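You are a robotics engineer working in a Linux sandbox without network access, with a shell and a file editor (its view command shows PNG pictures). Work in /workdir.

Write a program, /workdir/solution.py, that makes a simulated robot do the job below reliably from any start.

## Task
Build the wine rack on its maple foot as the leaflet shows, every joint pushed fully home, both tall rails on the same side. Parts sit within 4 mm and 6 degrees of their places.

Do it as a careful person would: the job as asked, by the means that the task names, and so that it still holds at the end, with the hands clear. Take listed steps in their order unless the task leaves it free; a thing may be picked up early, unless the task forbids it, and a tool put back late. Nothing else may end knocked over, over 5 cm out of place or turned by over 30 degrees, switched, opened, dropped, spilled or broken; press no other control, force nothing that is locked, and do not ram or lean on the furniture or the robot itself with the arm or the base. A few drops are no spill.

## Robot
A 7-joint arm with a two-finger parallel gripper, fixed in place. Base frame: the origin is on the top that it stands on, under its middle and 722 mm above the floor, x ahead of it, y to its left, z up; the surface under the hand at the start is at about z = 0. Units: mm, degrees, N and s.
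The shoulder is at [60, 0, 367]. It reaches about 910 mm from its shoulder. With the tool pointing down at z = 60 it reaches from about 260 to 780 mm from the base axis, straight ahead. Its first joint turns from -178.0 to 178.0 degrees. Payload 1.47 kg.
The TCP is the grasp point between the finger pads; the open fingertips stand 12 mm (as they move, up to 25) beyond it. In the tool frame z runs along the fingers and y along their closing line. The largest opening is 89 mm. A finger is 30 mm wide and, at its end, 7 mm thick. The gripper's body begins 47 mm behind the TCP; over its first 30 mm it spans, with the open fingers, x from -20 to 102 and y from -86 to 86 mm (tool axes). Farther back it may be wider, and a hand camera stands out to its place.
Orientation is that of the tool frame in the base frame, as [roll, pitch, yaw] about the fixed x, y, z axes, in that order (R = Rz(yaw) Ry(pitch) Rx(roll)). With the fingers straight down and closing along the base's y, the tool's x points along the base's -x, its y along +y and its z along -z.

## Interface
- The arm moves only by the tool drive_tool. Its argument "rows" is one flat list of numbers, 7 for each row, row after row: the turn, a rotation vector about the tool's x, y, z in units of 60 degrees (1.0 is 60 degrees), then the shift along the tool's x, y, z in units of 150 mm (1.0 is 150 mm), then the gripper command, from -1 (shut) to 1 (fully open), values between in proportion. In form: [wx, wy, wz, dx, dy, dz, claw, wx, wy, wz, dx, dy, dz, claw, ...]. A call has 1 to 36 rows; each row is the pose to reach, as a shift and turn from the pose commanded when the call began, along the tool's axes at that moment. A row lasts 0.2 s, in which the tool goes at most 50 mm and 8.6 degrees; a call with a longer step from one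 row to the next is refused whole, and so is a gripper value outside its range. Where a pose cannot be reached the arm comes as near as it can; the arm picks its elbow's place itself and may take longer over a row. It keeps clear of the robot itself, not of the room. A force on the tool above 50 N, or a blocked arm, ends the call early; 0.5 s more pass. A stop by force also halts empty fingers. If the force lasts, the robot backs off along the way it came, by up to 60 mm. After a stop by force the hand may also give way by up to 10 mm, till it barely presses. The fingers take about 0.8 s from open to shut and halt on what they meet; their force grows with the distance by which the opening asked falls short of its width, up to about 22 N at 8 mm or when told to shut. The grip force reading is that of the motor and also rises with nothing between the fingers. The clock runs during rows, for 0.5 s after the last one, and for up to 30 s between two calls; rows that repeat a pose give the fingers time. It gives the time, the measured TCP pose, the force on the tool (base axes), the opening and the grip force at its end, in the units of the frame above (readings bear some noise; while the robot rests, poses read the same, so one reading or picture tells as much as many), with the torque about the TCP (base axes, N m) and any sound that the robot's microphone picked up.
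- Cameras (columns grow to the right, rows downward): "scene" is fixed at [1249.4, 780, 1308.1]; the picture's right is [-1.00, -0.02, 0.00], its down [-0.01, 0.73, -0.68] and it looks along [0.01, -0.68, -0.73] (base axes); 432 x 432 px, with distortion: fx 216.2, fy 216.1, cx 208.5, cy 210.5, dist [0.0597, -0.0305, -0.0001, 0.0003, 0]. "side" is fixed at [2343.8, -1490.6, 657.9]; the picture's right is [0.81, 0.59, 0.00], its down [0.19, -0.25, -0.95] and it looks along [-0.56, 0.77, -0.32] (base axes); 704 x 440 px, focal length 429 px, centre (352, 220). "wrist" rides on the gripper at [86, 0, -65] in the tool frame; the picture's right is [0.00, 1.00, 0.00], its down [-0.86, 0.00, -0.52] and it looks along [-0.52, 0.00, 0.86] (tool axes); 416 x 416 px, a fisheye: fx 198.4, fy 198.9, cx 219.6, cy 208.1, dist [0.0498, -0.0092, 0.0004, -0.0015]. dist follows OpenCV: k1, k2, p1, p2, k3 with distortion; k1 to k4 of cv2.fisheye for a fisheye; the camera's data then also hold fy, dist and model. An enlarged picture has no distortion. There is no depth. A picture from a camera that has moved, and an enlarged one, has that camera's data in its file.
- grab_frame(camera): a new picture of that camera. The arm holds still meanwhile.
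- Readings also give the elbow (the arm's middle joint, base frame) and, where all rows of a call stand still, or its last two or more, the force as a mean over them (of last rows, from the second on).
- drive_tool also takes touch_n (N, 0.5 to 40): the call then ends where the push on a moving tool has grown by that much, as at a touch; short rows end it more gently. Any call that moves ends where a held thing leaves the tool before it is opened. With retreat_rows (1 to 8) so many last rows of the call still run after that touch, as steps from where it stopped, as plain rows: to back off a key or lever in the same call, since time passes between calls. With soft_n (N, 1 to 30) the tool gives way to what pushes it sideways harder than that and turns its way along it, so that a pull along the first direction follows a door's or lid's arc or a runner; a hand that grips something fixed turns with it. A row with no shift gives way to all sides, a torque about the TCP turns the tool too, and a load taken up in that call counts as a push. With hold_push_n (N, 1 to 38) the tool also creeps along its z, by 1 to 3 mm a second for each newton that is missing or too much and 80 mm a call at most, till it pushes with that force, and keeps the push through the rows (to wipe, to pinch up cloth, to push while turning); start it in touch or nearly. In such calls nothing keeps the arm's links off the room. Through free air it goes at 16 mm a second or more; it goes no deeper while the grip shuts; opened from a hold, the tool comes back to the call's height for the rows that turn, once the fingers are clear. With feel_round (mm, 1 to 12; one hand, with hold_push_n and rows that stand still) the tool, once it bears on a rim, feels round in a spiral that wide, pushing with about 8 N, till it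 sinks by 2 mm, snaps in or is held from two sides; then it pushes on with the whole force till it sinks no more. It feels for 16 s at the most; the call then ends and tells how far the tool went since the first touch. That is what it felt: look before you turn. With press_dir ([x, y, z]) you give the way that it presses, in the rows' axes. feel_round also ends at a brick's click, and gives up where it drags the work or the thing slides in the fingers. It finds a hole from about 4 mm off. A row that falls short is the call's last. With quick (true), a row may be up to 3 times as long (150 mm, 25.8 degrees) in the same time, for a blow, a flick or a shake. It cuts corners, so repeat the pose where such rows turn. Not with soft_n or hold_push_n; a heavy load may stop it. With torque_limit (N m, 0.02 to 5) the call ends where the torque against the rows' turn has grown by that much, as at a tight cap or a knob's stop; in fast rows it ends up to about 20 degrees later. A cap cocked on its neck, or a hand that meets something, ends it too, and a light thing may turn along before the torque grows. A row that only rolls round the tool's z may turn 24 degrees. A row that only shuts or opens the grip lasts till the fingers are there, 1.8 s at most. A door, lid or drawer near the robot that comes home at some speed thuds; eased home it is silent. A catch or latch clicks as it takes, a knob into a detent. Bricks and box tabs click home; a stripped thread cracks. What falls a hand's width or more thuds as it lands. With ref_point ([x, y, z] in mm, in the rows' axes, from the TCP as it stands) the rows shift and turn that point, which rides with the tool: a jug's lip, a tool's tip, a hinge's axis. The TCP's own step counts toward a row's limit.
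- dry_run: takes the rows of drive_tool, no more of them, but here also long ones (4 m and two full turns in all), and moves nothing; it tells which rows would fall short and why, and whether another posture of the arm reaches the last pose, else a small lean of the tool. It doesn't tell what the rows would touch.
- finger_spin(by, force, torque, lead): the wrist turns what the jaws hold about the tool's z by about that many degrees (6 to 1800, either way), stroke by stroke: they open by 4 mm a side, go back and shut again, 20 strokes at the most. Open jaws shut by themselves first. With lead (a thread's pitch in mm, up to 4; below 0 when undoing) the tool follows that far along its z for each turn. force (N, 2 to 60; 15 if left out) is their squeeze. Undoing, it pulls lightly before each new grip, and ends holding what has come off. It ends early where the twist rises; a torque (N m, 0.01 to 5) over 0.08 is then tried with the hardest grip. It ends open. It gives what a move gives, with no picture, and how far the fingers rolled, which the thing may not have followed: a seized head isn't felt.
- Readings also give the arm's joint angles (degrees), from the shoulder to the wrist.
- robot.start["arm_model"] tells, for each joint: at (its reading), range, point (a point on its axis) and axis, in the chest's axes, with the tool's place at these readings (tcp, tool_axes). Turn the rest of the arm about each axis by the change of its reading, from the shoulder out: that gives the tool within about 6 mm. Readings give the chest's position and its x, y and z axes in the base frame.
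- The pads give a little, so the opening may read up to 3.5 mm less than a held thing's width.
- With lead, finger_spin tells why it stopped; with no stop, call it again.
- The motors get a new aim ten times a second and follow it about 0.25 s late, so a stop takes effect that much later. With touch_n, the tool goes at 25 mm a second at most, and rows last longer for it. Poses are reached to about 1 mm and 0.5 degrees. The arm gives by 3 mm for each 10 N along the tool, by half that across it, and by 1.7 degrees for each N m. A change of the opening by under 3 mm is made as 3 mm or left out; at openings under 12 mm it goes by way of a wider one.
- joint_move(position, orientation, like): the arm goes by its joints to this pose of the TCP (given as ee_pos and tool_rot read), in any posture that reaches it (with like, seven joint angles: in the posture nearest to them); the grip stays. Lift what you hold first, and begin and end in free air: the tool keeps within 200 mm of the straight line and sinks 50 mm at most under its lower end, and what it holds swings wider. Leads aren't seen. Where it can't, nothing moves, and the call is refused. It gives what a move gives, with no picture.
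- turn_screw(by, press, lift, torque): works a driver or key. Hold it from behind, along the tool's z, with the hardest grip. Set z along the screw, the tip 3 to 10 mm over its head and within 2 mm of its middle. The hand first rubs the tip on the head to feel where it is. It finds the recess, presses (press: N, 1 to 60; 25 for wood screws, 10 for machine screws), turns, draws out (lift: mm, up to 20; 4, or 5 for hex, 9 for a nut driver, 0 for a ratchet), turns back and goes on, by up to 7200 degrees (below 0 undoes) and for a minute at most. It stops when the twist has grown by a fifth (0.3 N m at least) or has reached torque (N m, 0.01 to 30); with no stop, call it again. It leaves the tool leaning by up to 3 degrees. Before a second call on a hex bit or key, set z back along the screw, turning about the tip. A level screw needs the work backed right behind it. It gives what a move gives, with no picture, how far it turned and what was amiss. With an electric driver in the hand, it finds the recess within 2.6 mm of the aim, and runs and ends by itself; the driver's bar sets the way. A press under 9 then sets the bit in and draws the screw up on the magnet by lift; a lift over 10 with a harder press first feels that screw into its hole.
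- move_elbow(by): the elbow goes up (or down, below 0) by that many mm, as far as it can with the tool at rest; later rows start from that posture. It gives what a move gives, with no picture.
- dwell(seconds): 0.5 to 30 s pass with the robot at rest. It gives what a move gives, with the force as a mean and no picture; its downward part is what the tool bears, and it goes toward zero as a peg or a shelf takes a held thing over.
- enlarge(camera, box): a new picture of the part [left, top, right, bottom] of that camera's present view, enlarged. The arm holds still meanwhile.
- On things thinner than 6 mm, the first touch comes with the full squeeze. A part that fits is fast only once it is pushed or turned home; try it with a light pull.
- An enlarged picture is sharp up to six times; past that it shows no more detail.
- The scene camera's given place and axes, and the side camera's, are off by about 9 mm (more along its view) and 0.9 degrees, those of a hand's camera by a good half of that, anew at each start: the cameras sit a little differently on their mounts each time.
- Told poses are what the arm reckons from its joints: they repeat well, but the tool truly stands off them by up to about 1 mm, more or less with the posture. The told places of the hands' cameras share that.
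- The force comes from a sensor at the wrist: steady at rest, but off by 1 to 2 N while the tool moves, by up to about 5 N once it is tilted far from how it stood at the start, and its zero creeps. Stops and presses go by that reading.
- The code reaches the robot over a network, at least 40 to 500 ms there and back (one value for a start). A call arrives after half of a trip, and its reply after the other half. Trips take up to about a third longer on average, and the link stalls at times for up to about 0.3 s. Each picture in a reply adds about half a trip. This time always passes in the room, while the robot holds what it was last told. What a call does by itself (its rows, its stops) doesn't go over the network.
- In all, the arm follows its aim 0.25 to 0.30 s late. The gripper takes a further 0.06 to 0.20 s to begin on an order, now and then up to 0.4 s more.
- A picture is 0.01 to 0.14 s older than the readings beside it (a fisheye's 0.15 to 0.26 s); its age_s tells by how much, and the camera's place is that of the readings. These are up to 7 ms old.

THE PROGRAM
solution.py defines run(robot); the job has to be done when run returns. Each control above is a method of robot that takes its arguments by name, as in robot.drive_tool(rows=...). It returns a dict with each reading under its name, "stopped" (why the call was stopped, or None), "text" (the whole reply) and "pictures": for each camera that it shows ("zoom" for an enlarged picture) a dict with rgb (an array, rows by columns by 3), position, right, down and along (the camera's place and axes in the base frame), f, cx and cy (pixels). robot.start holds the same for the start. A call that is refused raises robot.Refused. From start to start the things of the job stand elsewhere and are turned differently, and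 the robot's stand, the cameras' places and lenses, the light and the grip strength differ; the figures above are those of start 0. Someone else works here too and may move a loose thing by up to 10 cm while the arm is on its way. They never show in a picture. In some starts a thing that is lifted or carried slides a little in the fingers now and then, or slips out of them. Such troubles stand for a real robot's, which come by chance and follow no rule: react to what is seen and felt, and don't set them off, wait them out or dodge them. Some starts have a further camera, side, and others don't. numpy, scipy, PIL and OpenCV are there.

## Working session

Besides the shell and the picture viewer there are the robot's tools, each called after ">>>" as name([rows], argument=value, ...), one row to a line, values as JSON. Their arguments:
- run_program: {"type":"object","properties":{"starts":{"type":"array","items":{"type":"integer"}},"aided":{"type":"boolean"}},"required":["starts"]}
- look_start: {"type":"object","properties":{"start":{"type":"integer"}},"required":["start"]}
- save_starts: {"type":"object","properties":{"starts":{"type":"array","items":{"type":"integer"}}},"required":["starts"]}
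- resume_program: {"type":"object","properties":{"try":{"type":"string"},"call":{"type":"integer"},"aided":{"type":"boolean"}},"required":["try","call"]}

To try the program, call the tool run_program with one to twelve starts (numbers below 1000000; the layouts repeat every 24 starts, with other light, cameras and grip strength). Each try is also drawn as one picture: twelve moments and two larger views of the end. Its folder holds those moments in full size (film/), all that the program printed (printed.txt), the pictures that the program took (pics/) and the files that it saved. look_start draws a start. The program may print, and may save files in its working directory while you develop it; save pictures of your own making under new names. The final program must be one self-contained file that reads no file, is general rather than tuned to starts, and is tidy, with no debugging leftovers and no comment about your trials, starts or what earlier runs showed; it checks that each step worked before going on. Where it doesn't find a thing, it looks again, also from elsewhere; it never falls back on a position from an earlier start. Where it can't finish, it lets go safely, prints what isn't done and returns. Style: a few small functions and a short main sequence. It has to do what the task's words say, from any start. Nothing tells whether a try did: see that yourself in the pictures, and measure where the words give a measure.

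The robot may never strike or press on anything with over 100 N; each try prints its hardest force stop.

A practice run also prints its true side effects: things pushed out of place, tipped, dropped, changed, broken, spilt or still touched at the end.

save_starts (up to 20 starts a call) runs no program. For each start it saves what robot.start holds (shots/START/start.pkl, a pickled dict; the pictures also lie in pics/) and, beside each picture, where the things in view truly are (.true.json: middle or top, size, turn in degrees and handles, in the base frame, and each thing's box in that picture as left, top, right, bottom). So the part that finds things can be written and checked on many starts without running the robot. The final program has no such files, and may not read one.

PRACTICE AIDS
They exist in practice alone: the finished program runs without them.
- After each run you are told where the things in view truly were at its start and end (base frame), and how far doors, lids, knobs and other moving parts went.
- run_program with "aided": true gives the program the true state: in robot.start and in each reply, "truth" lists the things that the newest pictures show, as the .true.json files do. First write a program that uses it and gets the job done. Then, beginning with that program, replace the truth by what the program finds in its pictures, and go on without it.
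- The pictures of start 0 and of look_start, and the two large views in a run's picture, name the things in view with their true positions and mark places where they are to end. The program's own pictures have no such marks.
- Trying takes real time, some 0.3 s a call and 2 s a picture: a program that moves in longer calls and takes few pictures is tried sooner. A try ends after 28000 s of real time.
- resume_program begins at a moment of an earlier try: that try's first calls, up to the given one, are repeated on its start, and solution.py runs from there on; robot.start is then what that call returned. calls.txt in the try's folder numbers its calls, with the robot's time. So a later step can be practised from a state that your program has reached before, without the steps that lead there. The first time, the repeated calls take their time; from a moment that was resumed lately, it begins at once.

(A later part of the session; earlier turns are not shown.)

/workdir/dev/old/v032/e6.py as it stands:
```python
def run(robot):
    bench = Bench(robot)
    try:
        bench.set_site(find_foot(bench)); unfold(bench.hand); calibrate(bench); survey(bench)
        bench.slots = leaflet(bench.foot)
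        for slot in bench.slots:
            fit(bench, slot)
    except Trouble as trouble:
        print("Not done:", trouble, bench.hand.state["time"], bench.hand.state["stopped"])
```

>>> run_program(starts=[0,1,2,5,10,13])

```text
start 0: the program ran to its end; ended at 867 s after 505 calls; force stops 0; side effects: none; picture: runs/044_start0/film.png
truly, at the start (base frame, mm): tall notched rail middle [375.0, -585.0, 45.0], turned 180.0 degrees; low scalloped rail middle [375.0, -641.0, 35.0], turned 180.0 degrees; notched maple runner middle [346.0, -203.0, 25.0], turned -91.0 degrees; tall notched rail middle [375.0, -697.0, 45.0], turned 180.0 degrees; low scalloped rail middle [375.0, -753.0, 35.0], turned 180.0 degrees; notched maple runner middle [375.0, -143.0, 25.0], turned 90.0 degrees; turned walnut post middle [480.0, -22.0, 89.0], turned 90.0 degrees; red finial middle [249.0, -63.0, 27.0], turned 15.0 degrees; turned walnut post middle [410.0, -22.0, 89.0], turned 90.0 degrees; red finial middle [526.0, -158.0, 27.0], turned -174.0 degrees; turned walnut post middle [340.0, -22.0, 89.0], turned 90.0 degrees; turned walnut post middle [270.0, -22.0, 89.0], turned 90.0 degrees; red finial middle [156.0, -116.0, 12.0], turned 25.0 degrees; wine rack leaflet middle [38.0, -415.0, 133.0], turned 107.0 degrees; maple rack foot middle [345.0, -390.0, 25.0], turned 90.0 degrees
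truly, at the end (base frame, mm): tall notched rail middle [405.0, -389.0, 45.0], turned 90.0 degrees; low scalloped rail middle [284.0, -388.0, 35.0], turned 90.0 degrees; notched maple runner middle [345.0, -519.0, 146.0], turned -90.0 degrees; tall notched rail middle [405.0, -389.0, 166.0], turned -90.0 degrees; low scalloped rail middle [285.0, -389.0, 156.0], turned -90.0 degrees; notched maple runner middle [345.0, -259.0, 146.0], turned 90.0 degrees; turned walnut post middle [438.0, -519.0, 97.0], turned 31.0 degrees; red finial middle [253.0, -519.0, 174.0], turned -45.0 degrees; turned walnut post middle [438.0, -259.0, 97.0], turned 76.0 degrees; red finial middle [438.0, -519.0, 174.0], turned -174.0 degrees; turned walnut post middle [252.0, -519.0, 97.0], turned 15.0 degrees; turned walnut post middle [252.0, -259.0, 97.0], turned 31.0 degrees; red finial middle [252.0, -258.0, 174.0], turned -163.0 degrees; maple rack foot middle [345.0, -388.0, 25.0], turned 90.0 degrees; wine rack parts board middle [375.0, -390.0, 15.0], turned 90.0 degrees; wine rack leaflet middle [38.0, -415.0, 133.0], turned 107.0 degrees
Trying again: a finial is not in the fingers
open: []

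start 1: the program ran to its end; ended at 689 s after 412 calls; force stops 0; side effects: wr finial1 is still touched; picture: runs/044_start1/film.png
truly, at the start (base frame, mm): tall notched rail middle [679.0, -148.0, 45.0], turned -135.0 degrees; low scalloped rail middle [755.0, -185.0, 35.0], turned -135.0 degrees; notched maple runner middle [587.0, 159.0, 25.0], turned -143.0 degrees; tall notched rail middle [758.0, -228.0, 45.0], turned -135.0 degrees; low scalloped rail middle [798.0, -267.0, 35.0], turned -135.0 degrees; notched maple runner middle [365.0, 99.0, 25.0], turned 125.0 degrees; turned walnut post middle [355.0, 324.0, 89.0], turned 135.0 degrees; red finial middle [440.0, 287.0, 27.0], turned 121.0 degrees; turned walnut post middle [305.0, 274.0, 89.0], turned 135.0 degrees; red finial middle [247.0, 153.0, 27.0], turned 56.0 degrees; turned walnut post middle [256.0, 225.0, 89.0], turned 135.0 degrees; red finial middle [300.0, 180.0, 27.0], turned 135.0 degrees; turned walnut post middle [206.0, 175.0, 89.0], turned 135.0 degrees; red finial middle [274.0, 105.0, 27.0], turned 53.0 degrees; maple rack foot middle [520.0, -32.0, 25.0], turned 135.0 degrees; wine rack parts board middle [541.0, -11.0, 15.0], turned 135.0 degrees
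truly, at the end (base frame, mm): tall notched rail middle [562.0, 12.0, 45.0], turned 135.0 degrees; low scalloped rail middle [477.0, -73.0, 35.0], turned -45.0 degrees; notched maple runner middle [613.0, -123.0, 146.0], turned -45.0 degrees; tall notched rail middle [563.0, 12.0, 166.0], turned -45.0 degrees; low scalloped rail middle [478.0, -74.0, 156.0], turned -45.0 degrees; notched maple runner middle [428.0, 61.0, 146.0], turned 135.0 degrees; turned walnut post middle [678.0, -57.0, 97.0], turned 90.0 degrees; red finial middle [678.0, -57.0, 174.0], turned 128.0 degrees; turned walnut post middle [494.0, 127.0, 97.0], turned 105.0 degrees; red finial middle [246.0, 158.0, 82.0], turned 56.0 degrees; turned walnut post middle [547.0, -189.0, 97.0], turned 81.0 degrees; red finial middle [494.0, 127.0, 174.0], turned 136.0 degrees; turned walnut post middle [362.0, -5.0, 97.0], turned 90.0 degrees; maple rack foot middle [520.0, -31.0, 25.0], turned 135.0 degrees; wine rack parts board middle [541.0, -11.0, 15.0], turned 135.0 degrees
Trying again: there is no clear way
Trying again: there is no clear way
Trying again: there is no clear way
Trying again: there is no clear way
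Trying again: there is no clear way
Trying again: there is no clear way
Trying again: there is no clear way
Trying again: there is no clear way
open: ['finial']

start 2: the program ran to its end; ended at 770 s after 483 calls; force stops 0; side effects: none; picture: runs/044_start2/film.png
truly, at the start (base frame, mm): tall notched rail middle [375.0, -585.0, 45.0], turned 180.0 degrees; low scalloped rail middle [375.0, -641.0, 35.0], turned 180.0 degrees; notched maple runner middle [375.0, -200.0, 25.0], turned 90.0 degrees; tall notched rail middle [375.0, -697.0, 45.0], turned 180.0 degrees; low scalloped rail middle [375.0, -753.0, 35.0], turned 180.0 degrees; notched maple runner middle [375.0, -143.0, 25.0], turned 90.0 degrees; turned walnut post middle [480.0, -22.0, 89.0], turned 90.0 degrees; red finial middle [522.0, -10.0, 27.0], turned -174.0 degrees; turned walnut post middle [410.0, -22.0, 89.0], turned 90.0 degrees; red finial middle [239.0, -179.0, 27.0], turned 2.0 degrees; turned walnut post middle [340.0, -22.0, 89.0], turned 90.0 degrees; red finial middle [386.0, -71.0, 27.0], turned 140.0 degrees; turned walnut post middle [270.0, -22.0, 89.0], turned 90.0 degrees; red finial middle [281.0, 22.0, 15.0], turned -147.0 degrees; maple rack foot middle [345.0, -390.0, 25.0], turned 90.0 degrees; wine rack parts board middle [375.0, -390.0, 15.0], turned 90.0 degrees
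truly, at the end (base frame, mm): tall notched rail middle [402.0, -388.0, 45.0], turned 91.0 degrees; low scalloped rail middle [282.0, -390.0, 35.0], turned 91.0 degrees; notched maple runner middle [344.0, -519.0, 146.0], turned 91.0 degrees; tall notched rail middle [402.0, -388.0, 166.0], turned -89.0 degrees; low scalloped rail middle [282.0, -390.0, 156.0], turned -89.0 degrees; notched maple runner middle [340.0, -259.0, 146.0], turned 91.0 degrees; turned walnut post middle [438.0, -517.0, 97.0], turned 32.0 degrees; turned walnut post middle [433.0, -257.0, 97.0], turned 74.0 degrees; turned walnut post middle [251.0, -520.0, 97.0], turned 33.0 degrees; turned walnut post middle [247.0, -260.0, 97.0], turned 31.0 degrees; red finial middle [248.0, -260.0, 174.0], turned -87.0 degrees; maple rack foot middle [342.0, -389.0, 25.0], turned 91.0 degrees; wine rack parts board middle [375.0, -390.0, 15.0], turned 90.0 degrees; wine rack leaflet middle [3.0, -417.0, 133.0], turned 101.0 degrees
Trying again: a runner is not where it was
open: []

start 5: the program ran to its end; ended at 1042 s after 713 calls; force stops 0; side effects: none; picture: runs/044_start5/film.png
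truly, at the start (base frame, mm): tall notched rail middle [608.0, -78.0, 45.0], turned -135.0 degrees; low scalloped rail middle [648.0, -117.0, 35.0], turned -135.0 degrees; notched maple runner middle [336.0, 195.0, 25.0], turned 135.0 degrees; tall notched rail middle [687.0, -157.0, 45.0], turned -135.0 degrees; low scalloped rail middle [727.0, -197.0, 35.0], turned -135.0 degrees; notched maple runner middle [296.0, 235.0, 25.0], turned 135.0 degrees; turned walnut post middle [284.0, 395.0, 89.0], turned 135.0 degrees; red finial middle [505.0, 226.0, 27.0], turned 180.0 degrees; turned walnut post middle [235.0, 345.0, 89.0], turned 135.0 degrees; red finial middle [313.0, 430.0, 27.0], turned -68.0 degrees; turned walnut post middle [185.0, 296.0, 89.0], turned 135.0 degrees; red finial middle [457.0, 255.0, 27.0], turned -15.0 degrees; turned walnut post middle [136.0, 246.0, 89.0], turned 135.0 degrees; red finial middle [419.0, 337.0, 27.0], turned 86.0 degrees; wine rack parts board middle [470.0, 60.0, 15.0], turned 135.0 degrees; maple rack foot middle [449.0, 39.0, 25.0], turned 135.0 degrees
truly, at the end (base frame, mm): tall notched rail middle [491.0, 82.0, 45.0], turned 135.0 degrees; low scalloped rail middle [406.0, -3.0, 35.0], turned -45.0 degrees; notched maple runner middle [541.0, -52.0, 146.0], turned 135.0 degrees; tall notched rail middle [491.0, 82.0, 166.0], turned -45.0 degrees; low scalloped rail middle [406.0, -3.0, 156.0], turned -45.0 degrees; notched maple runner middle [357.0, 132.0, 146.0], turned 135.0 degrees; turned walnut post middle [606.0, 14.0, 97.0], turned 76.0 degrees; red finial middle [606.0, 14.0, 174.0], turned -179.0 degrees; turned walnut post middle [422.0, 197.0, 97.0], turned 108.0 degrees; red finial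 middle [291.0, 67.0, 174.0], turned -95.0 degrees; turned walnut post middle [475.0, -118.0, 97.0], turned 61.0 degrees; red finial middle [422.0, 198.0, 174.0], turned 0.0 degrees; turned walnut post middle [291.0, 66.0, 97.0], turned 75.0 degrees; red finial middle [475.0, -118.0, 174.0], turned 56.0 degrees; maple rack foot middle [448.0, 40.0, 25.0], turned 135.0 degrees; wine rack parts board middle [470.0, 60.0, 15.0], turned 135.0 degrees
Trying again: there is no clear way
Trying again: there is no clear way
Trying again: there is no clear way
Trying again: there is no clear way
Trying again: there is no clear way
Trying again: there is no clear way
Trying again: there is no clear way
open: []

start 10: the program ran to its end; ended at 774 s after 485 calls; force stops 0; side effects: none; picture: runs/044_start10/film.png
truly, at the start (base frame, mm): tall notched rail middle [375.0, -585.0, 45.0], turned 180.0 degrees; low scalloped rail middle [375.0, -641.0, 35.0], turned 180.0 degrees; notched maple runner middle [301.0, -203.0, 25.0], turned 96.0 degrees; tall notched rail middle [375.0, -697.0, 45.0], turned 180.0 degrees; low scalloped rail middle [375.0, -753.0, 35.0], turned 180.0 degrees; notched maple runner middle [375.0, -143.0, 25.0], turned 90.0 degrees; turned walnut post middle [480.0, -22.0, 89.0], turned 90.0 degrees; red finial middle [531.0, -108.0, 27.0], turned -36.0 degrees; turned walnut post middle [410.0, -22.0, 89.0], turned 90.0 degrees; red finial middle [517.0, -229.0, 27.0], turned -102.0 degrees; turned walnut post middle [340.0, -22.0, 89.0], turned 90.0 degrees; red finial middle [552.0, -322.0, 12.0], turned -75.0 degrees; turned walnut post middle [270.0, -22.0, 89.0], turned 90.0 degrees; red finial middle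 [486.0, -75.0, 27.0], turned 100.0 degrees; wine rack parts board middle [375.0, -390.0, 15.0], turned 90.0 degrees; maple rack foot middle [345.0, -390.0, 25.0], turned 90.0 degrees
truly, at the end (base frame, mm): tall notched rail middle [405.0, -386.0, 45.0], turned 90.0 degrees; low scalloped rail middle [284.0, -386.0, 35.0], turned 90.0 degrees; notched maple runner middle [344.0, -257.0, 146.0], turned 90.0 degrees; tall notched rail middle [405.0, -387.0, 166.0], turned -90.0 degrees; low scalloped rail middle [285.0, -387.0, 156.0], turned -90.0 degrees; notched maple runner middle [345.0, -517.0, 146.0], turned 90.0 degrees; turned walnut post middle [438.0, -516.0, 97.0], turned 30.0 degrees; red finial middle [252.0, -517.0, 174.0], turned -34.0 degrees; turned walnut post middle [437.0, -256.0, 97.0], turned 59.0 degrees; red finial middle [437.0, -256.0, 174.0], turned -101.0 degrees; turned walnut post middle [252.0, -517.0, 97.0], turned 15.0 degrees; red finial middle [438.0, -516.0, 174.0], turned 61.0 degrees; turned walnut post middle [251.0, -257.0, 97.0], turned 31.0 degrees; red finial middle [251.0, -256.0, 174.0], turned 179.0 degrees; maple rack foot middle [344.0, -386.0, 25.0], turned 90.0 degrees; wine rack parts board middle [375.0, -390.0, 15.0], turned 90.0 degrees
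Trying again: the arm was stopped on its way
Trying again: a finial is not in the fingers
open: []

start 13: the program ran to its end; ended at 892 s after 568 calls; force stops 0; side effects: none; picture: runs/044_start13/film.png
truly, at the start (base frame, mm): tall notched rail middle [375.0, -585.0, 45.0], turned 180.0 degrees; low scalloped rail middle [375.0, -641.0, 35.0], turned 180.0 degrees; notched maple runner middle [375.0, -200.0, 25.0], turned 90.0 degrees; tall notched rail middle [375.0, -697.0, 45.0], turned 180.0 degrees; low scalloped rail middle [389.0, -767.0, 37.0], turned -9.0 degrees; notched maple runner middle [375.0, -143.0, 25.0], turned 90.0 degrees; turned walnut post middle [480.0, -22.0, 89.0], turned 90.0 degrees; red finial middle [295.0, -100.0, 27.0], turned 92.0 degrees; turned walnut post middle [410.0, -22.0, 89.0], turned 90.0 degrees; red finial middle [383.0, -65.0, 27.0], turned -59.0 degrees; turned walnut post middle [340.0, -22.0, 89.0], turned 90.0 degrees; red finial middle [185.0, 20.0, 12.0], turned -91.0 degrees; turned walnut post middle [270.0, -22.0, 89.0], turned 90.0 degrees; red finial middle [492.0, -252.0, 27.0], turned 5.0 degrees
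truly, at the end (base frame, mm): tall notched rail middle [397.0, -364.0, 45.0], turned 89.0 degrees; low scalloped rail middle [277.0, -362.0, 35.0], turned 89.0 degrees; notched maple runner middle [335.0, -493.0, 146.0], turned 89.0 degrees; tall notched rail middle [397.0, -364.0, 166.0], turned -91.0 degrees; low scalloped rail middle [374.0, -742.0, 38.0], turned -10.0 degrees; notched maple runner middle [339.0, -233.0, 146.0], turned 89.0 degrees; turned walnut post middle [428.0, -495.0, 97.0], turned 29.0 degrees; turned walnut post middle [432.0, -235.0, 97.0], turned 74.0 degrees; red finial middle [382.0, -41.0, 27.0], turned -60.0 degrees; turned walnut post middle [242.0, -492.0, 97.0], turned 29.0 degrees; turned walnut post middle [246.0, -232.0, 97.0], turned 29.0 degrees; red finial middle [487.0, -230.0, 27.0], turned 4.0 degrees; wine rack leaflet middle [55.0, -446.0, 133.0], turned 97.0 degrees; maple rack foot middle [337.0, -363.0, 25.0], turned 89.0 degrees; wine rack parts board middle [367.0, -366.0, 15.0], turned 89.0 degrees
Trying again: the arm was stopped on its way
Trying again: a runner is not in the fingers
Trying again: a low rail is caught where it stands
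Trying again: a low rail is caught where it stands
Trying again: a low rail is caught where it stands
Trying again: a low rail is caught where it stands
Trying again: a low rail is caught where it stands
Trying again: a low rail is caught where it stands
Trying again: a low rail is caught where it stands
Trying again: a low rail is caught where it stands
open: ['low rail', 'finial', 'finial', 'finial', 'finial']
```

```bash
cd /workdir && ls && ls dev && wc -l dev/p*.py && cat dev/lg.sh && cat dev/e6.py
```

```text
dev
pics
runs
shots
solution.py
start0
a.py
base.py
cam.py
ck.py
dbg.py
e1.py
e10.py
e11.py
e2.py
e3.py
e4.py
e5.py
e6.py
e7.py
e8.py
e9.py
fake.py
leaflets.json
lg.sh
lib.py
mk.sh
mont.py
mount2.npy
old
p0_geometry.py
p1_robot.py
p2_shapes.py
p3_vision.py
p4_bench.py
p5_survey.py
p6_handling.py
p7_work.py
p9_debug.py
s1.py
s2.py
s3.py
s4.py
s5.py
s6.py
st.py
sub.py
t1.py
t10.py
t11.py
t12.py
t13.py
t14.py
t15.py
t16.py
t17.py
t18.py
t19.py
t2.py
t20.py
t3.py
t4.py
t5.py
t6.py
t7.py
t8.py
t9.py
t_ik.py
  128 dev/p0_geometry.py
  156 dev/p1_robot.py
  118 dev/p2_shapes.py
  190 dev/p3_vision.py
  195 dev/p4_bench.py
   72 dev/p5_survey.py
  210 dev/p6_handling.py
  229 dev/p7_work.py
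   22 dev/p9_debug.py
 1320 total
#!/bin/bash
# compact log view: lg.sh run [n]
grep -v '^seen\|^unfold\|^sight\|^held\|^pushed\|^gripped\|^at grip\|^above\|^corr\|^lifted' /workdir/runs/$1/log.txt | sed 's/  */ /g; s/\[ /[/g; s/ \]/]/g; s/stopped in row/row/; s/-0\. /0 /g; s/0\. /0 /g; s/-\?0\.\]/0]/g' | cut -c1-${3:-120} | tail -${2:-20}
def run(robot):
    bench = Bench(robot)
    try:
        bench.set_site(find_foot(bench)); unfold(bench); calibrate(bench)
        bench.slots = leaflet(bench.foot)
        build(bench)
    except Trouble as trouble:
        print("Not done:", trouble, bench.hand.state["time"], bench.hand.state["stopped"])
    print("open:", [slot.shape.name for slot in bench.slots if not slot.part])
```

```bash
cd /workdir && cat dev/p0_geometry.py dev/p1_robot.py
```

```text
"""Builds the wine rack: lower rails, posts, runners, upper rails, finials. Units: mm, degrees, N."""
from collections import namedtuple
from copy import copy
from functools import lru_cache
from itertools import accumulate, islice, product

import cv2
import numpy as np
from scipy.optimize import least_squares
from scipy.sparse.csgraph import dijkstra
from scipy.spatial.transform import Rotation

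X, Y, Z = np.eye(3)
inverse = np.linalg.inv
length = np.linalg.norm


class Trouble(Exception):
    """A step did not go as it should."""


# ---------------------------------------------------------------- geometry

def frame(at=(0, 0, 0), yaw=0.0, pitch=0.0, roll=0.0):
    """A 4 x 4 pose from a place and angles."""
    pose = np.eye(4)
    pose[:3, :3] = Rotation.from_euler("xyz", [roll, pitch, yaw], degrees=True).as_matrix()
    pose[:3, 3] = at
    return pose


def nudge(step):
    """A pose from a shift and a rotation vector."""
    pose = np.eye(4)
    pose[:3, :3] = cv2.Rodrigues(np.radians(np.asarray(step[3:], float)))[0]
    pose[:3, 3] = step[:3]
    return pose


def between(a, b):
    """The shift and rotation vector that lead from pose a to pose b, in a's axes."""
    relative = inverse(a) @ b
    return np.r_[relative[:3, 3], Rotation.from_matrix(relative[:3, :3]).as_rotvec(degrees=True)]


def apply(pose, points):
    return np.asarray(points, float) @ pose[:3, :3].T + pose[:3, 3]


def shifted(pose, by):
    pose = pose.copy()
    pose[:3, 3] += by
    return pose


def raised(pose, by):
    return shifted(pose, Z * by)


def backed(tool, by):
    return tool @ frame(-Z * by)


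def unit(v):
    return v / np.maximum(length(v, axis=-1, keepdims=True), 1e-9)


def heading(v):
    return np.degrees(np.arctan2(v[1], v[0]))


def wrap(angle):
    return (angle + 180) % 360 - 180


def downward(at, yaw, pitch=0.0):
    """A tool pose with the camera's side towards yaw; pitch swings the fingers to that side."""
    return frame(at, yaw, roll=180) @ frame(pitch=pitch)


def box(x, y, z):
    """A box from its spans, as the pose of its middle and its half sizes."""
    spans = np.array([x, y, z], float)
    return frame(spans.mean(1)), np.ptp(spans, axis=1) / 2


def around(at, half):
    return frame(at), np.full(3, float(half))


def moved_boxes(pose, boxes):
    return [(pose @ middle, half) for middle, half in boxes]


def skin(boxes, gap):
    """Points spread over the faces of boxes."""
    points = []
    for middle, half in boxes:
        grid = np.stack(np.meshgrid(*[np.linspace(-h, h, int(2 * h / gap) + 2) for h in half]), -1).reshape(-1, 3)
        points.append(apply(middle, grid[np.isclose(np.abs(grid), half).any(1)]))
    return np.concatenate(points)


def clearance(points, boxes, most):
    """The least distance from the points to the boxes, up to a most that is of interest."""
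    low, high = points.min(0), points.max(0)
    for middle, half in boxes:
        centre, axes = middle[:3, 3], middle[:3, :3]
        if (np.maximum(low - centre, centre - high) < np.abs(axes) @ half + most).all():
            gaps = np.maximum(np.abs((points - centre) @ axes) - half, 0)
            most = min(most, np.sqrt(np.einsum("ij,ij->i", gaps, gaps).min()))
    return most


def clear(points, boxes, margin):
    return clearance(points, boxes, margin) >= margin


def hidden(eye, points, boxes):
    """Which of the points have a box between them and the eye."""
    behind = np.zeros(points.shape[:-1], bool)
    for middle, half in boxes:
        origin, rays = (eye - middle[:3, 3]) @ middle[:3, :3], (points - eye) @ middle[:3, :3] + 1e-9
        near, far = (-np.sign(rays) * half - origin) / rays, (np.sign(rays) * half - origin) / rays
        behind |= np.maximum(near.max(-1), 0) < np.minimum(far.min(-1), 0.995)
    return behind


# ---------------------------------------------------------------- the robot

PAD_REACH, PAD_HALF = 24.5, 15.0
ELBOW_UP, ELBOW_FREE = (0,), (0, 15, 28, 42)  # the swings of the elbow that are tried
STAND = [box((-110, 110), (-100, 100), (0, 68)), box((-130, 138), (-133, 218), (68, 101)), box((-10, 130), (-70, 70), (101, 430))]
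PALM = [box((-22, 22), (-52, 52), (-60, -45)), box((-38, 38), (-52, 52), (-150, -60)),
        box((-58, -32), (-22, 22), (-122, -80)), box((-45, 45), (-45, 45), (-290, -150))]
CAMERA_MOUNT = [box((72, 108), (-15, 15), (-100, -55)), box((38, 90), (-15, 15), (-135, -95))]


@lru_cache(maxsize=None)
def finger_boxes(width):
    tip, boxes = PAD_REACH - 12.5 * (width / 89) ** 2.7, []
    for half, thick, z in ((PAD_HALF, 7, (tip - 10, tip)), (16, 13, (tip - 38, tip - 10)),
                           (14, 28, (tip - 55, tip - 38)), (14, 47, (-90, tip - 55))):
        boxes += [box((-half, half), (side * width / 2, side * (width / 2 + thick)), z) for side in (-1, 1)]
    return boxes


@lru_cache(maxsize=None)
def finger_skin(width):
    return skin(finger_boxes(width), 8)


BODY_SKIN = skin(PALM + CAMERA_MOUNT, 14)


class Arm:
    """Kinematics. Postures keep the elbow ahead of the shoulder or low, away from what is behind the robot."""

    def __init__(self, start):
        model = start["arm_model"]
        chest, tool = np.eye(4), np.eye(4)
        chest[:3, :3], chest[:3, 3] = np.transpose(start["chest axes"]), start["chest position"]
        tool[:3, :3], tool[:3, 3] = Rotation.from_matrix(np.transpose(model["tool_axes"])).as_matrix(), model["tcp"]
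        self.zero, self.tool = np.array(model["at"]), chest @ tool
        self.points, self.axes = apply(chest, model["point"]), unit(np.array(model["axis"]) @ chest[:3, :3].T)
        self.twists = np.zeros((7, 4, 4))
        self.twists[:, :3, :3] = np.cross(np.eye(3), self.axes[:, None])
        self.twists[:, :3, 3] = np.cross(self.points, self.axes)
        self.low, self.high = np.array(model["range"]).T + [[12], [-12]]
        self.low[[1, 2, 3, 5]], self.high[2] = (-2, -120, 32, -45), 120  # no elbow behind the shoulder or stretched out
        self.shoulder, self.shelf = self.points[1], frame([0, 0, 700])

    def chain(self, joints):
        """Each joint's point and axis, and the tool's pose."""
        angles = np.radians(joints - self.zero)[:, None, None]
        links = np.eye(4) + np.sin(angles) * self.twists + (1 - np.cos(angles)) * self.twists @ self.twists
        poses = np.array(list(accumulate(links, np.matmul)))
        points, axes = (np.einsum("nij,nj->ni", poses[:, :3, :3], v) for v in (self.points, self.axes))
        return points + poses[:, :3, 3], axes, poses[-1] @ self.tool

    def solve(self, pose, swing):
        """Joint angles that come nearest to a pose with the elbow's axis tilted by swing, and whether they reach it."""
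        bearing = heading(apply(pose, [0, 0, -230]) - self.shoulder)
        twist, third = np.clip(wrap(bearing - heading(pose[:3, 1]) - 90), -150, 150), 80 * np.sign(swing)
        joints = np.array([bearing - third, 25, third, 110, 0, 60, twist])
        for _ in range(20):
            points, axes, tool = self.chain(joints)
            miss = np.r_[pose[:3, 3] - tool[:3, 3], 200 * cv2.Rodrigues(pose[:3, :3] @ tool[:3, :3].T)[0].ravel()]
            slopes = np.radians(np.c_[np.cross(axes, tool[:3, 3] - points), 200 * axes])
            tilting = np.cross(axes, axes[3])[:, 2] * (np.arange(7) < 3) if swing else np.eye(7)[2]
            tilt = np.degrees(axes[3, 2]) if swing else joints[2]
            rows = np.vstack([slopes.T, 0.03 * tilting, 0.005 * np.eye(7)[4], 0.02 * np.eye(7)])
            step = np.linalg.solve(rows.T @ rows, rows[:8].T @ np.r_[miss, 0.03 * (swing - tilt), -0.005 * joints[4]])
            last, joints = joints, np.clip(joints + step * min(1, 25 / np.abs(step).max()), self.low, self.high)
            if np.abs(joints - last).max() < 0.2:
                break
        return joints, length(miss) < 1

    def posture(self, pose, swings=ELBOW_FREE):
        """Joint angles for a pose, or None. The elbow stays up, unless it has to swing aside to keep off the shelf."""
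        side = np.sign(wrap(heading(pose[:3, 3] - self.shoulder) - heading(self.shelf[:3, 0])))
        for swing in swings:
            joints, reached = self.solve(pose, side * swing)
            if reached and self.elbow_room(joints) > (70 if swing else 55):
                return joints
            if joints[3] < 90:
                break
        return None

    def elbow_room(self, joints):
        """How far the elbow and the root of the forearm are ahead of the shelf's lower front edge, or under it."""
        points, axes, _ = self.chain(joints)
        root = points[4] + axes[4] * ((points[3] - points[4]) @ axes[4] + 40)
        ahead, _, above = apply(inverse(self.shelf), [points[3] - 90 * axes[3], points[3] + 45 * axes[3], root]).T
        return np.hypot(np.maximum(ahead, 0), np.minimum(above, 0)).min()


class Hand:
    """The robot's controls in terms of absolute poses; aim is the pose that was commanded last."""

    def __init__(self, robot):
        self.robot, self.state, self.arm = robot, robot.start, Arm(robot.start)
        self.aim, self.claw = self.pose, 1.0

    @property
    def pose(self):
        roll, pitch, yaw = self.state["tool_rot"]
        return frame(self.state["ee_pos"], yaw, pitch, roll)

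    @property
    def joints(self):
        return np.array(self.state["joint angles"])

    @property
    def width(self):
        return self.state["grip_width"]

    @property
    def force(self):
        return np.array(self.state["ft_force"])

    def drive(self, poses, **options):
        """One row for each pose. Tells whether the call was stopped."""
        steps = [between(self.aim, pose) for pose in poses]
        rows = [float(v) for step in steps for v in (*step[3:] / 60, *step[:3] / 150, self.claw)]
        self.state = self.robot.drive_tool(rows=rows, **options)
        self.aim = self.pose if self.state["stopped"] else poses[-1]
        return bool(self.state["stopped"])

    def move(self, *goals, pace=30.0, rest=0, **options):
        """Straight lines through the goals. Tells whether the tool was stopped on the way."""
        poses = [self.aim]
        for goal in goals:
            start, step = poses[-1], between(poses[-1], goal)
            count = int(np.ceil(max(length(step[:3]) / pace, length(step[3:]) / 6, 1)))
            poses += [start @ nudge(step * i / count) for i in range(1, count + 1)]
        poses = poses[1:] + [poses[-1]] * rest
        return any(self.drive(poses[i:i + 36], **options) for i in range(0, len(poses), 36))

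    def rest(self):
        self.state = self.robot.dwell(seconds=0.5)

    def grip(self, width):
        self.claw = float(np.clip(width / 44.4 - 1, -1, 1))
        self.drive([self.aim] * 5)

    def swing(self, joints, goal=None, halvings=2):
        """A move by the joints, in halves if the robot refuses it whole. Tells whether it arrived."""
        goal = self.arm.chain(joints)[2] if goal is None else goal
        angles = Rotation.from_matrix(goal[:3, :3]).as_euler("xyz", degrees=True)
        try:
            self.state = self.robot.joint_move(position=goal[:3, 3].tolist(), orientation=angles.tolist(),
                                               like=joints.tolist())
        except self.robot.Refused:
            log("REFUSED", halvings, self.joints.round(), joints.round())  # DEBUG
            return (halvings > 0 and self.swing((self.joints + joints) / 2, None, halvings - 1)
                    and self.swing(joints, goal, halvings - 1))
        if np.abs(self.joints - joints).max() > 20: log("posture", joints, self.joints, self.arm.elbow_room(self.joints))  # DEBUG
        self.aim = self.pose if self.state["stopped"] else goal
        if self.state["stopped"]:
            raise Trouble("the arm was stopped on its way")
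        return True
```

```bash
cd /workdir && cat dev/p2_shapes.py dev/p3_vision.py
```

```text
# ---------------------------------------------------------------- the parts
# A part's origin is the middle of its underside, x runs along it and z is up.
# An edge is a set of rows: point, tangent, and the normals of the two faces that meet there.

def spaced(a, b, gap=3.0):
    count = max(1, round(length(b - a) / gap))
    return a + np.outer((np.arange(count) + 0.5) / count, b - a)


def edge_rows(points, tangent, face, other):
    return np.stack(np.broadcast_arrays(points, tangent, face, other), 1)


def moved_edges(pose, edges):
    turned = edges @ pose[:3, :3].T
    turned[:, 0] += pose[:3, 3]
    return turned


def slab_edges(profile, thickness):
    """The edges of a board that is cut to a profile in x and z."""
    corners = np.array([[x, 0, z] for x, z in profile], float)
    runs = unit(np.diff(corners, axis=0))
    faces, half, rows = np.cross(runs, Y), Y * thickness / 2, []
    for i, (run, face) in enumerate(zip(runs, faces)):
        rows += [edge_rows(spaced(corners[i], corners[i + 1]) + side * half, run, face, side * Y) for side in (-1, 1)]
        if i and faces[i - 1] @ face < 0.85:
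            rows.append(edge_rows(spaced(corners[i] - 0.8 * half, corners[i] + 0.8 * half, 1.5), Y, faces[i - 1], face))
    return np.concatenate(rows)


def radials(gap):
    angles = np.radians(np.arange(0, 360, gap))
    return np.c_[np.cos(angles), np.sin(angles), 0 * angles]


def rim_edges(centre, radius, face, wall):
    """A level circle between a flat face and a round wall, whose normal is given as outward and upward."""
    out = radials(7.5 if radius > 8 else 15)
    return edge_rows(centre + radius * out, np.cross(Z, out), face, out * wall[0] + Z * wall[1])


def lathe_surface(*profiles):
    """Points and normals, ring by ring, of a part that is turned to profiles of radius and height."""
    rings = []
    for corners in map(np.array, profiles):
        for a, b in zip(corners, corners[1:]):
            inward, up = unit(b - a)
            rings += [[radius * radials(6) + z * Z, up * radials(6) - inward * Z] for radius, z in spaced(a, b)]
    return np.swapaxes(rings, 0, 1)


def rail_edges(height, half, depth):
    radius = (half ** 2 + depth ** 2) / (2 * depth)
    angles = np.linspace(-1, 1, 13) * np.arcsin(half / radius)
    top = [(x + radius * np.sin(a), height - depth + radius * (1 - np.cos(a))) for x in (-84.6, 0, 84.6) for a in angles]
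    end = [(144.7, height), (152.7, height - 8.5), (152.7, 3)]
    return slab_edges([*((-x, z) for x, z in end[::-1]), *top, *end], 12)


def bar_edges():
    lands = ((-110, -66.5), (-53.5, 53.5), (66.5, 110))
    tops = np.concatenate([slab_edges([(a, 25.9), (a, 26), (b, 26), (b, 25.9)], 24) for a, b in lands])
    return np.concatenate([tops[tops[:, 0, 2] == 26]] + [rim_edges([x, 0, 26], 5.5, Z, (0, 1)) for x in (-93, 93)])


class Shape:
    """Edges to see a part by, boxes to keep clear of, and for a turned part its round surface."""

    def __init__(self, name, edges, boxes, surface=None):
        self.name, self.edges, self.boxes, self.surface = name, edges, boxes, surface
        self.skin, self.turned = skin(boxes, 8), surface is not None
        self.height, self.radius = self.skin[:, 2].max(), self.skin[:, 1].max()

    def outline(self, eye):
        """Points, tangents and outward directions of the edges and contours that the eye sees, in the part's frame."""
        facing = np.einsum("nij,nj->ni", self.edges[:, 2:], unit(eye - self.edges[:, 0]))
        edges = self.edges[(facing.max(1) > 0.12) & ((facing.min(1) > 0.1) | (facing.min(1) < 0.02))]
        rows = [np.stack([edges[:, 0], edges[:, 1], unit(edges[:, 2] + edges[:, 3])])]
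        if self.turned:
            front = np.pad((self.surface[1] * (eye - self.surface[0])).sum(2) > 0, ((1, 1), (0, 0)), "edge")
            within = front[2:] & front[:-2] & (np.roll(front, 1, 1) & np.roll(front, -1, 1))[1:-1]
            points, normals = self.surface[:, front[1:-1] & ~within]
            rows.append([points, unit(np.cross(normals, eye - points)), normals])
        return np.concatenate(rows, 1)


RAIL_X, POST_X, BAR_Y, STOREY = 60, 93, 130, 121
TALL = Shape("tall rail", rail_edges(66.6, 16, 14.6), [box((-153, 153), (-6, 6), (0, 66.6))])
LOW = Shape("low rail", rail_edges(47, 31.7, 13.7), [box((-153, 153), (-6, 6), (0, 47))])
RUNNER = Shape("runner", bar_edges(), [box((-110, 110), (-12, 12), (0, 26))])
FOOT = Shape("foot", np.concatenate([moved_edges(frame(y * Y), RUNNER.edges) for y in (-BAR_Y, BAR_Y)]),
             [box((-110, 110), (y - 12, y + 12), (0, 26)) for y in (-BAR_Y, BAR_Y)] + [box((-25, 25), (-118, 118), (0, 14))])
POST = Shape("post", np.concatenate([rim_edges(16 * Z, 9.9, -Z, (1, 0)), rim_edges(111 * Z, 9.9, Z, (1, 0)),
                                     rim_edges(150 * Z, 3.2, Z, (0.83, 0.55))]),
             [box((-11.3, 11.3), (-11.3, 11.3), (16, 111)), box((-5, 5), (-5, 5), (0, 150))],
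             lathe_surface([(9.8, 16), (11.3, 63.5), (9.8, 111)], [(4.9, 122), (4.9, 146)]))
FINIAL = Shape("finial", rim_edges(0 * Z, 12, -Z, (1, 0)), [box((-12, 12), (-12, 12), (0, 30))],
               lathe_surface([(12, 0)] + [(12 * np.cos(a), 14 + 16 * np.sin(a)) for a in np.radians(range(0, 90, 8))]))


class Part:
    def __init__(self, shape, pose):
        self.shape, self.pose, self.fitted = shape, pose, False

    @property
    def boxes(self):
        return moved_boxes(self.pose, self.shape.boxes)

    @property
    def middle(self):
        return apply(self.pose, Z * self.shape.height / 2)

    @property
    def upright(self):
        return self.pose[2, 2] > 0.9


# ---------------------------------------------------------------- seeing

CELL, SWELL = 2.5, 0.25


class View:
    """A picture with its lens, the camera's pose, and the boxes that block its sight."""

    def __init__(self, picture, camera, blockers):
        self.image = cv2.GaussianBlur(picture["rgb"].astype(np.float32), (0, 0), 0.7)
        self.camera, self.blockers = camera, blockers
        self.focal = np.array([picture["f"], picture.get("fy", picture["f"])])
        self.centre = np.array([picture["cx"], picture["cy"]]) - 0.5
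        self.fisheye = picture["dist"] if picture.get("model") == "fisheye" else None

    def project(self, points, camera=None):
        camera = self.camera if camera is None else camera
        local = (points - camera[:3, 3]) @ camera[:3, :3]
        if self.fisheye is None:
            scale = 1 / np.maximum(local[..., 2], 1e-3)
        else:
            radius = np.maximum(np.hypot(local[..., 0], local[..., 1]), 1e-6)
            angle = np.minimum(np.arctan2(radius, local[..., 2]), 1.6)
            scale = angle * np.polyval([*self.fisheye[::-1], 1], angle ** 2) / radius
        return local[..., :2] * scale[..., None] * self.focal + self.centre

    def shows(self, points, others=()):
        eye, pixels = self.camera[:3, 3], self.project(points)
        seen = ((pixels > 3) & (pixels < np.array(self.image.shape[1::-1]) - 4)).all(-1)
        seen &= unit(points - eye) @ self.camera[:3, 2] > 0.48
        seen[seen] = ~hidden(eye, points[seen], [*self.blockers, *others])
        return seen

    def covers(self, grid, others=()):
        """What it shows of a grid, judged at every third point."""
        coarse = self.shows(grid[1::3, 1::3], others).astype(np.uint8)
        return cv2.resize(coarse, grid.shape[1::-1], interpolation=cv2.INTER_NEAREST)

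    def sample(self, pixels):
        grid = pixels.astype(np.float32)
        return cv2.remap(self.image, grid[..., 0], grid[..., 1], cv2.INTER_LINEAR)


def told_pose(picture):
    pose = frame(picture["position"])
    pose[:3, :3] = Rotation.from_matrix(np.transpose([picture["right"], picture["down"], picture["along"]])).as_matrix()
    return pose


class Eye:
    """The hand's camera; mount is how it truly sits, relative to its told place on the tool."""

    def __init__(self, hand):
        self.hand, self.mount, self.fixtures = hand, np.eye(4), []
        picture = hand.robot.start["pictures"]["wrist"]
        self.place = inverse(hand.pose) @ told_pose(picture)
        self.lens = self.view(picture)

    def view(self, picture):
        tool, blockers = self.hand.pose, finger_boxes(round(self.hand.width)) + PALM[:2]
        return View(picture, tool @ self.place @ self.mount, moved_boxes(tool, blockers) + self.fixtures)

    def wide(self):
        self.hand.rest()
        return self.view(self.hand.robot.grab_frame(camera="wrist")["pictures"]["wrist"])

    def close(self, points):
        """An enlarged picture round the points."""
        pixels = self.lens.project(np.asarray(points), self.hand.pose @ self.place @ self.mount).clip(0, 416)
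        low, high = pixels.min(0), pixels.max(0)
        half = np.clip((high - low).max() / 2 + 8, 35, 130)
        centre = np.clip((low + high) / 2, half, 416 - half)
        window = [int(v) for v in (*(centre - half), *(centre + half))]
        return self.view(self.hand.robot.enlarge(camera="wrist", box=window)["pictures"]["zoom"])


def match_edges(view, points, tangents, reach):
    """For each model point the best edge across it: pixel, normal, pixels per mm, and whether there is one."""
    pixels = view.project(points)
    along = unit(view.project(points + 0.1 * tangents) - pixels)
    normal = along[:, ::-1] * [1, -1]
    across = unit(np.cross(tangents, points - view.camera[:3, 3]))
    scale = length(view.project(points + across) - pixels, axis=1)
    window = np.maximum(reach * scale, 2.0)[:, None]
    offsets = np.arange(-np.ceil(window.max()) - 2, np.ceil(window.max()) + 2.1, 0.5)
    line = pixels[:, None] + offsets[:, None] * normal[:, None]
    colours = sum(view.sample(line + k * along[:, None]) for k in (-2, -1, 0, 1, 2)) / 5
    slope = length(colours[:, 4:] - colours[:, :-4], axis=2) / 2 / np.sqrt((colours[:, 2:-2].mean(2) + 20) / 120)
    offsets = offsets[2:-2]
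    peak = (slope[:, 1:-1] >= slope[:, :-2]) & (slope[:, 1:-1] > slope[:, 2:])
    nearness = np.clip(1 - 0.7 * (offsets[1:-1] / window) ** 2, 0, 1) * (np.abs(offsets[1:-1]) <= window)
    merit = peak * np.sqrt(slope[:, 1:-1]) * nearness
    rows, best = np.arange(len(points)), merit.argmax(1) + 1
    left, top, right = (slope[rows, best + k] for k in (-1, 0, 1))
    offset = offsets[best] + 0.25 * (left - right) / np.minimum(left - 2 * top + right, -1e-6)
    found = (merit.max(1) > 0) & (top > 2.5)
    return pixels + np.where(found, offset, 0)[:, None] * normal, normal, scale, found


def refine(shape, pose, views, slack, reaches=(5, 3, 2, 1, 1), others=(), pivot=0 * Z, debug=None):
    """Fits a part to the edges in the views. slack is how far each coordinate of its pose is in doubt, turning about
    pivot; a seventh unknown is how much stouter it looks. Gives the pose and the share of its edges that are in place."""
    prior, step = np.array([*slack, SWELL], float), np.zeros(7)
    free, centred, back = np.flatnonzero(prior), pose @ frame(pivot), frame(-np.asarray(pivot))

    def misses(trial):
        part = centred @ nudge(trial[:6]) @ back
        return np.concatenate([((view.project(apply(part, points + trial[6] * out)) - pixels) * normal).sum(1) / size
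                               for view, points, out, pixels, normal, size, _ in matches])

    for reach in reaches:
        matches = []
        for view in views:
            outline = shape.outline(apply(inverse(pose), view.camera[:3, 3]))
            points, tangents, out = outline[:, view.shows(apply(pose, outline[0]), others)]
            if len(points) > 3:
                found = match_edges(view, apply(pose, points + step[6] * out), tangents @ pose[:3, :3].T, reach)
                matches.append((view, points, out, *found))
        if not matches:
            return pose, 0.0
        scale, found = (np.concatenate([match[k] for match in matches]) for k in (5, 6))
        spread, miss = np.maximum(0.3 * reach, 0.6 / scale), misses(step)
        slopes = np.transpose([(misses(step + 0.01 * np.eye(7)[k]) - miss) / 0.01 for k in free])
        for _ in range(4):
            weight = found / (1 + (miss / spread) ** 2) ** 2 / spread ** 2 / 4
            change = np.linalg.solve(slopes.T * weight @ slopes + np.diag(prior[free] ** -2),
                                     -slopes.T @ (weight * miss) - step[free] * prior[free] ** -2)
            step[free] += change
            miss = miss + slopes @ change
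        pose = centred @ nudge(step[:6]) @ back
    good = found & (np.abs(miss) < np.maximum(0.6, 1.2 / scale))
    if debug is not None: debug.update(matches=matches, miss=miss, good=good, pose=pose, found=found, swell=step[6])  # DEBUG
    return pose, float(good.sum() / (len(good) + 3))


def level_grid(area, height, border=0):
    """Points at one height over an area, which is a box, and over a border of so many cells round it."""
    middle, half = area
    x, y = np.meshgrid(*(CELL * np.arange(-n, n + 1) for n in (half[:2] / CELL).astype(int) + border))
    return apply(middle, np.dstack([x, y, np.full_like(x, height - middle[2, 3])]))


def edge_field(view, grid):
    """The directions of the edges in a view, laid onto a level grid as doubled angles, and what it shows of it."""
    image, seen = cv2.GaussianBlur(view.sample(view.project(grid)), (0, 0), 0.6), view.covers(grid)
    gx, gy = (cv2.Sobel(image, cv2.CV_32F, k, 1 - k) / 8 for k in (1, 0))
    xx, yy, xy = (gx * gx).sum(2), (gy * gy).sum(2), (gx * gy).sum(2)
    field = np.dstack([xx - yy, 2 * xy]) / (xx + yy + 0.6 * (image.mean(2) + 20))[..., None]
    return cv2.GaussianBlur(field * seen[..., None], (0, 0), 0.7), seen


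def peaks(score, count, apart):
    """Rows and columns of the highest scores."""
    score, found = score.astype(np.float32), []
    for _ in range(count):
        found.append(np.unravel_index(score.argmax(), score.shape))
        cv2.circle(score, (int(found[-1][1]), int(found[-1][0])), apart, -1, -1)
    return found


def by_edges(shape, views, area, base, count):
    """Upright poses on a level base at which the shape's top edges fit the views best, with their scores."""
    edges, yaws = shape.edges[shape.edges[:, 0, 2] > shape.height - 0.2], np.arange(0, 180, 2.0)
    pad = int(length(edges[:, 0, :2], axis=1).max() / CELL) + 2
    grid = level_grid(area, base + shape.height, pad)
    fields, seen = zip(*(edge_field(view, grid) for view in views))
    field, scores = (sum(fields) / np.maximum(sum(seen), 1)[..., None]).astype(np.float32), []
    for yaw in yaws:
        turned = moved_edges(frame(yaw=yaw), edges)
        cells = np.round(turned[:, 0, :2] / CELL).astype(int) + pad
        angle = 2 * np.arctan2(turned[:, 1, 1], turned[:, 1, 0])
        stencil = np.zeros((2 * pad + 1, 2 * pad + 1, 2), np.float32)
        np.add.at(stencil, (cells[:, 1], cells[:, 0]), -np.c_[np.cos(angle), np.sin(angle)] / len(edges))
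        scores.append(cv2.matchTemplate(field, stencil, cv2.TM_CCORR))
    score, yaw = np.max(scores, 0), yaws[np.argmax(scores, 0)] + heading(area[0][:3, 0])
    return [(frame([*grid[row + pad, column + pad, :2], base], yaw[row, column]), float(score[row, column]))
            for row, column in peaks(score, count, 3)]


def by_colour(views, ground, heights, hue, others, count):
    """Places on the ground above which all views show a colour, given as a range of green over red."""
    votes, seen = 0, 0
    for view, height in product(views, heights):
        points = ground + Z * height
        colour, shown = view.sample(view.project(points)) + 1, view.covers(points, others)
        ratio = colour[..., 1] / colour[..., 0]
        votes, seen = votes + shown * (hue[0] < ratio) * (ratio < hue[1]), seen + shown
    share = votes / (seen + 0.5 * len(heights))
    score = cv2.GaussianBlur(share, (0, 0), 2) - 0.4 * cv2.GaussianBlur(share, (0, 0), 8)
    return [ground[cell] for cell in peaks(score, count, 8) if score[cell] > 0.35]
```

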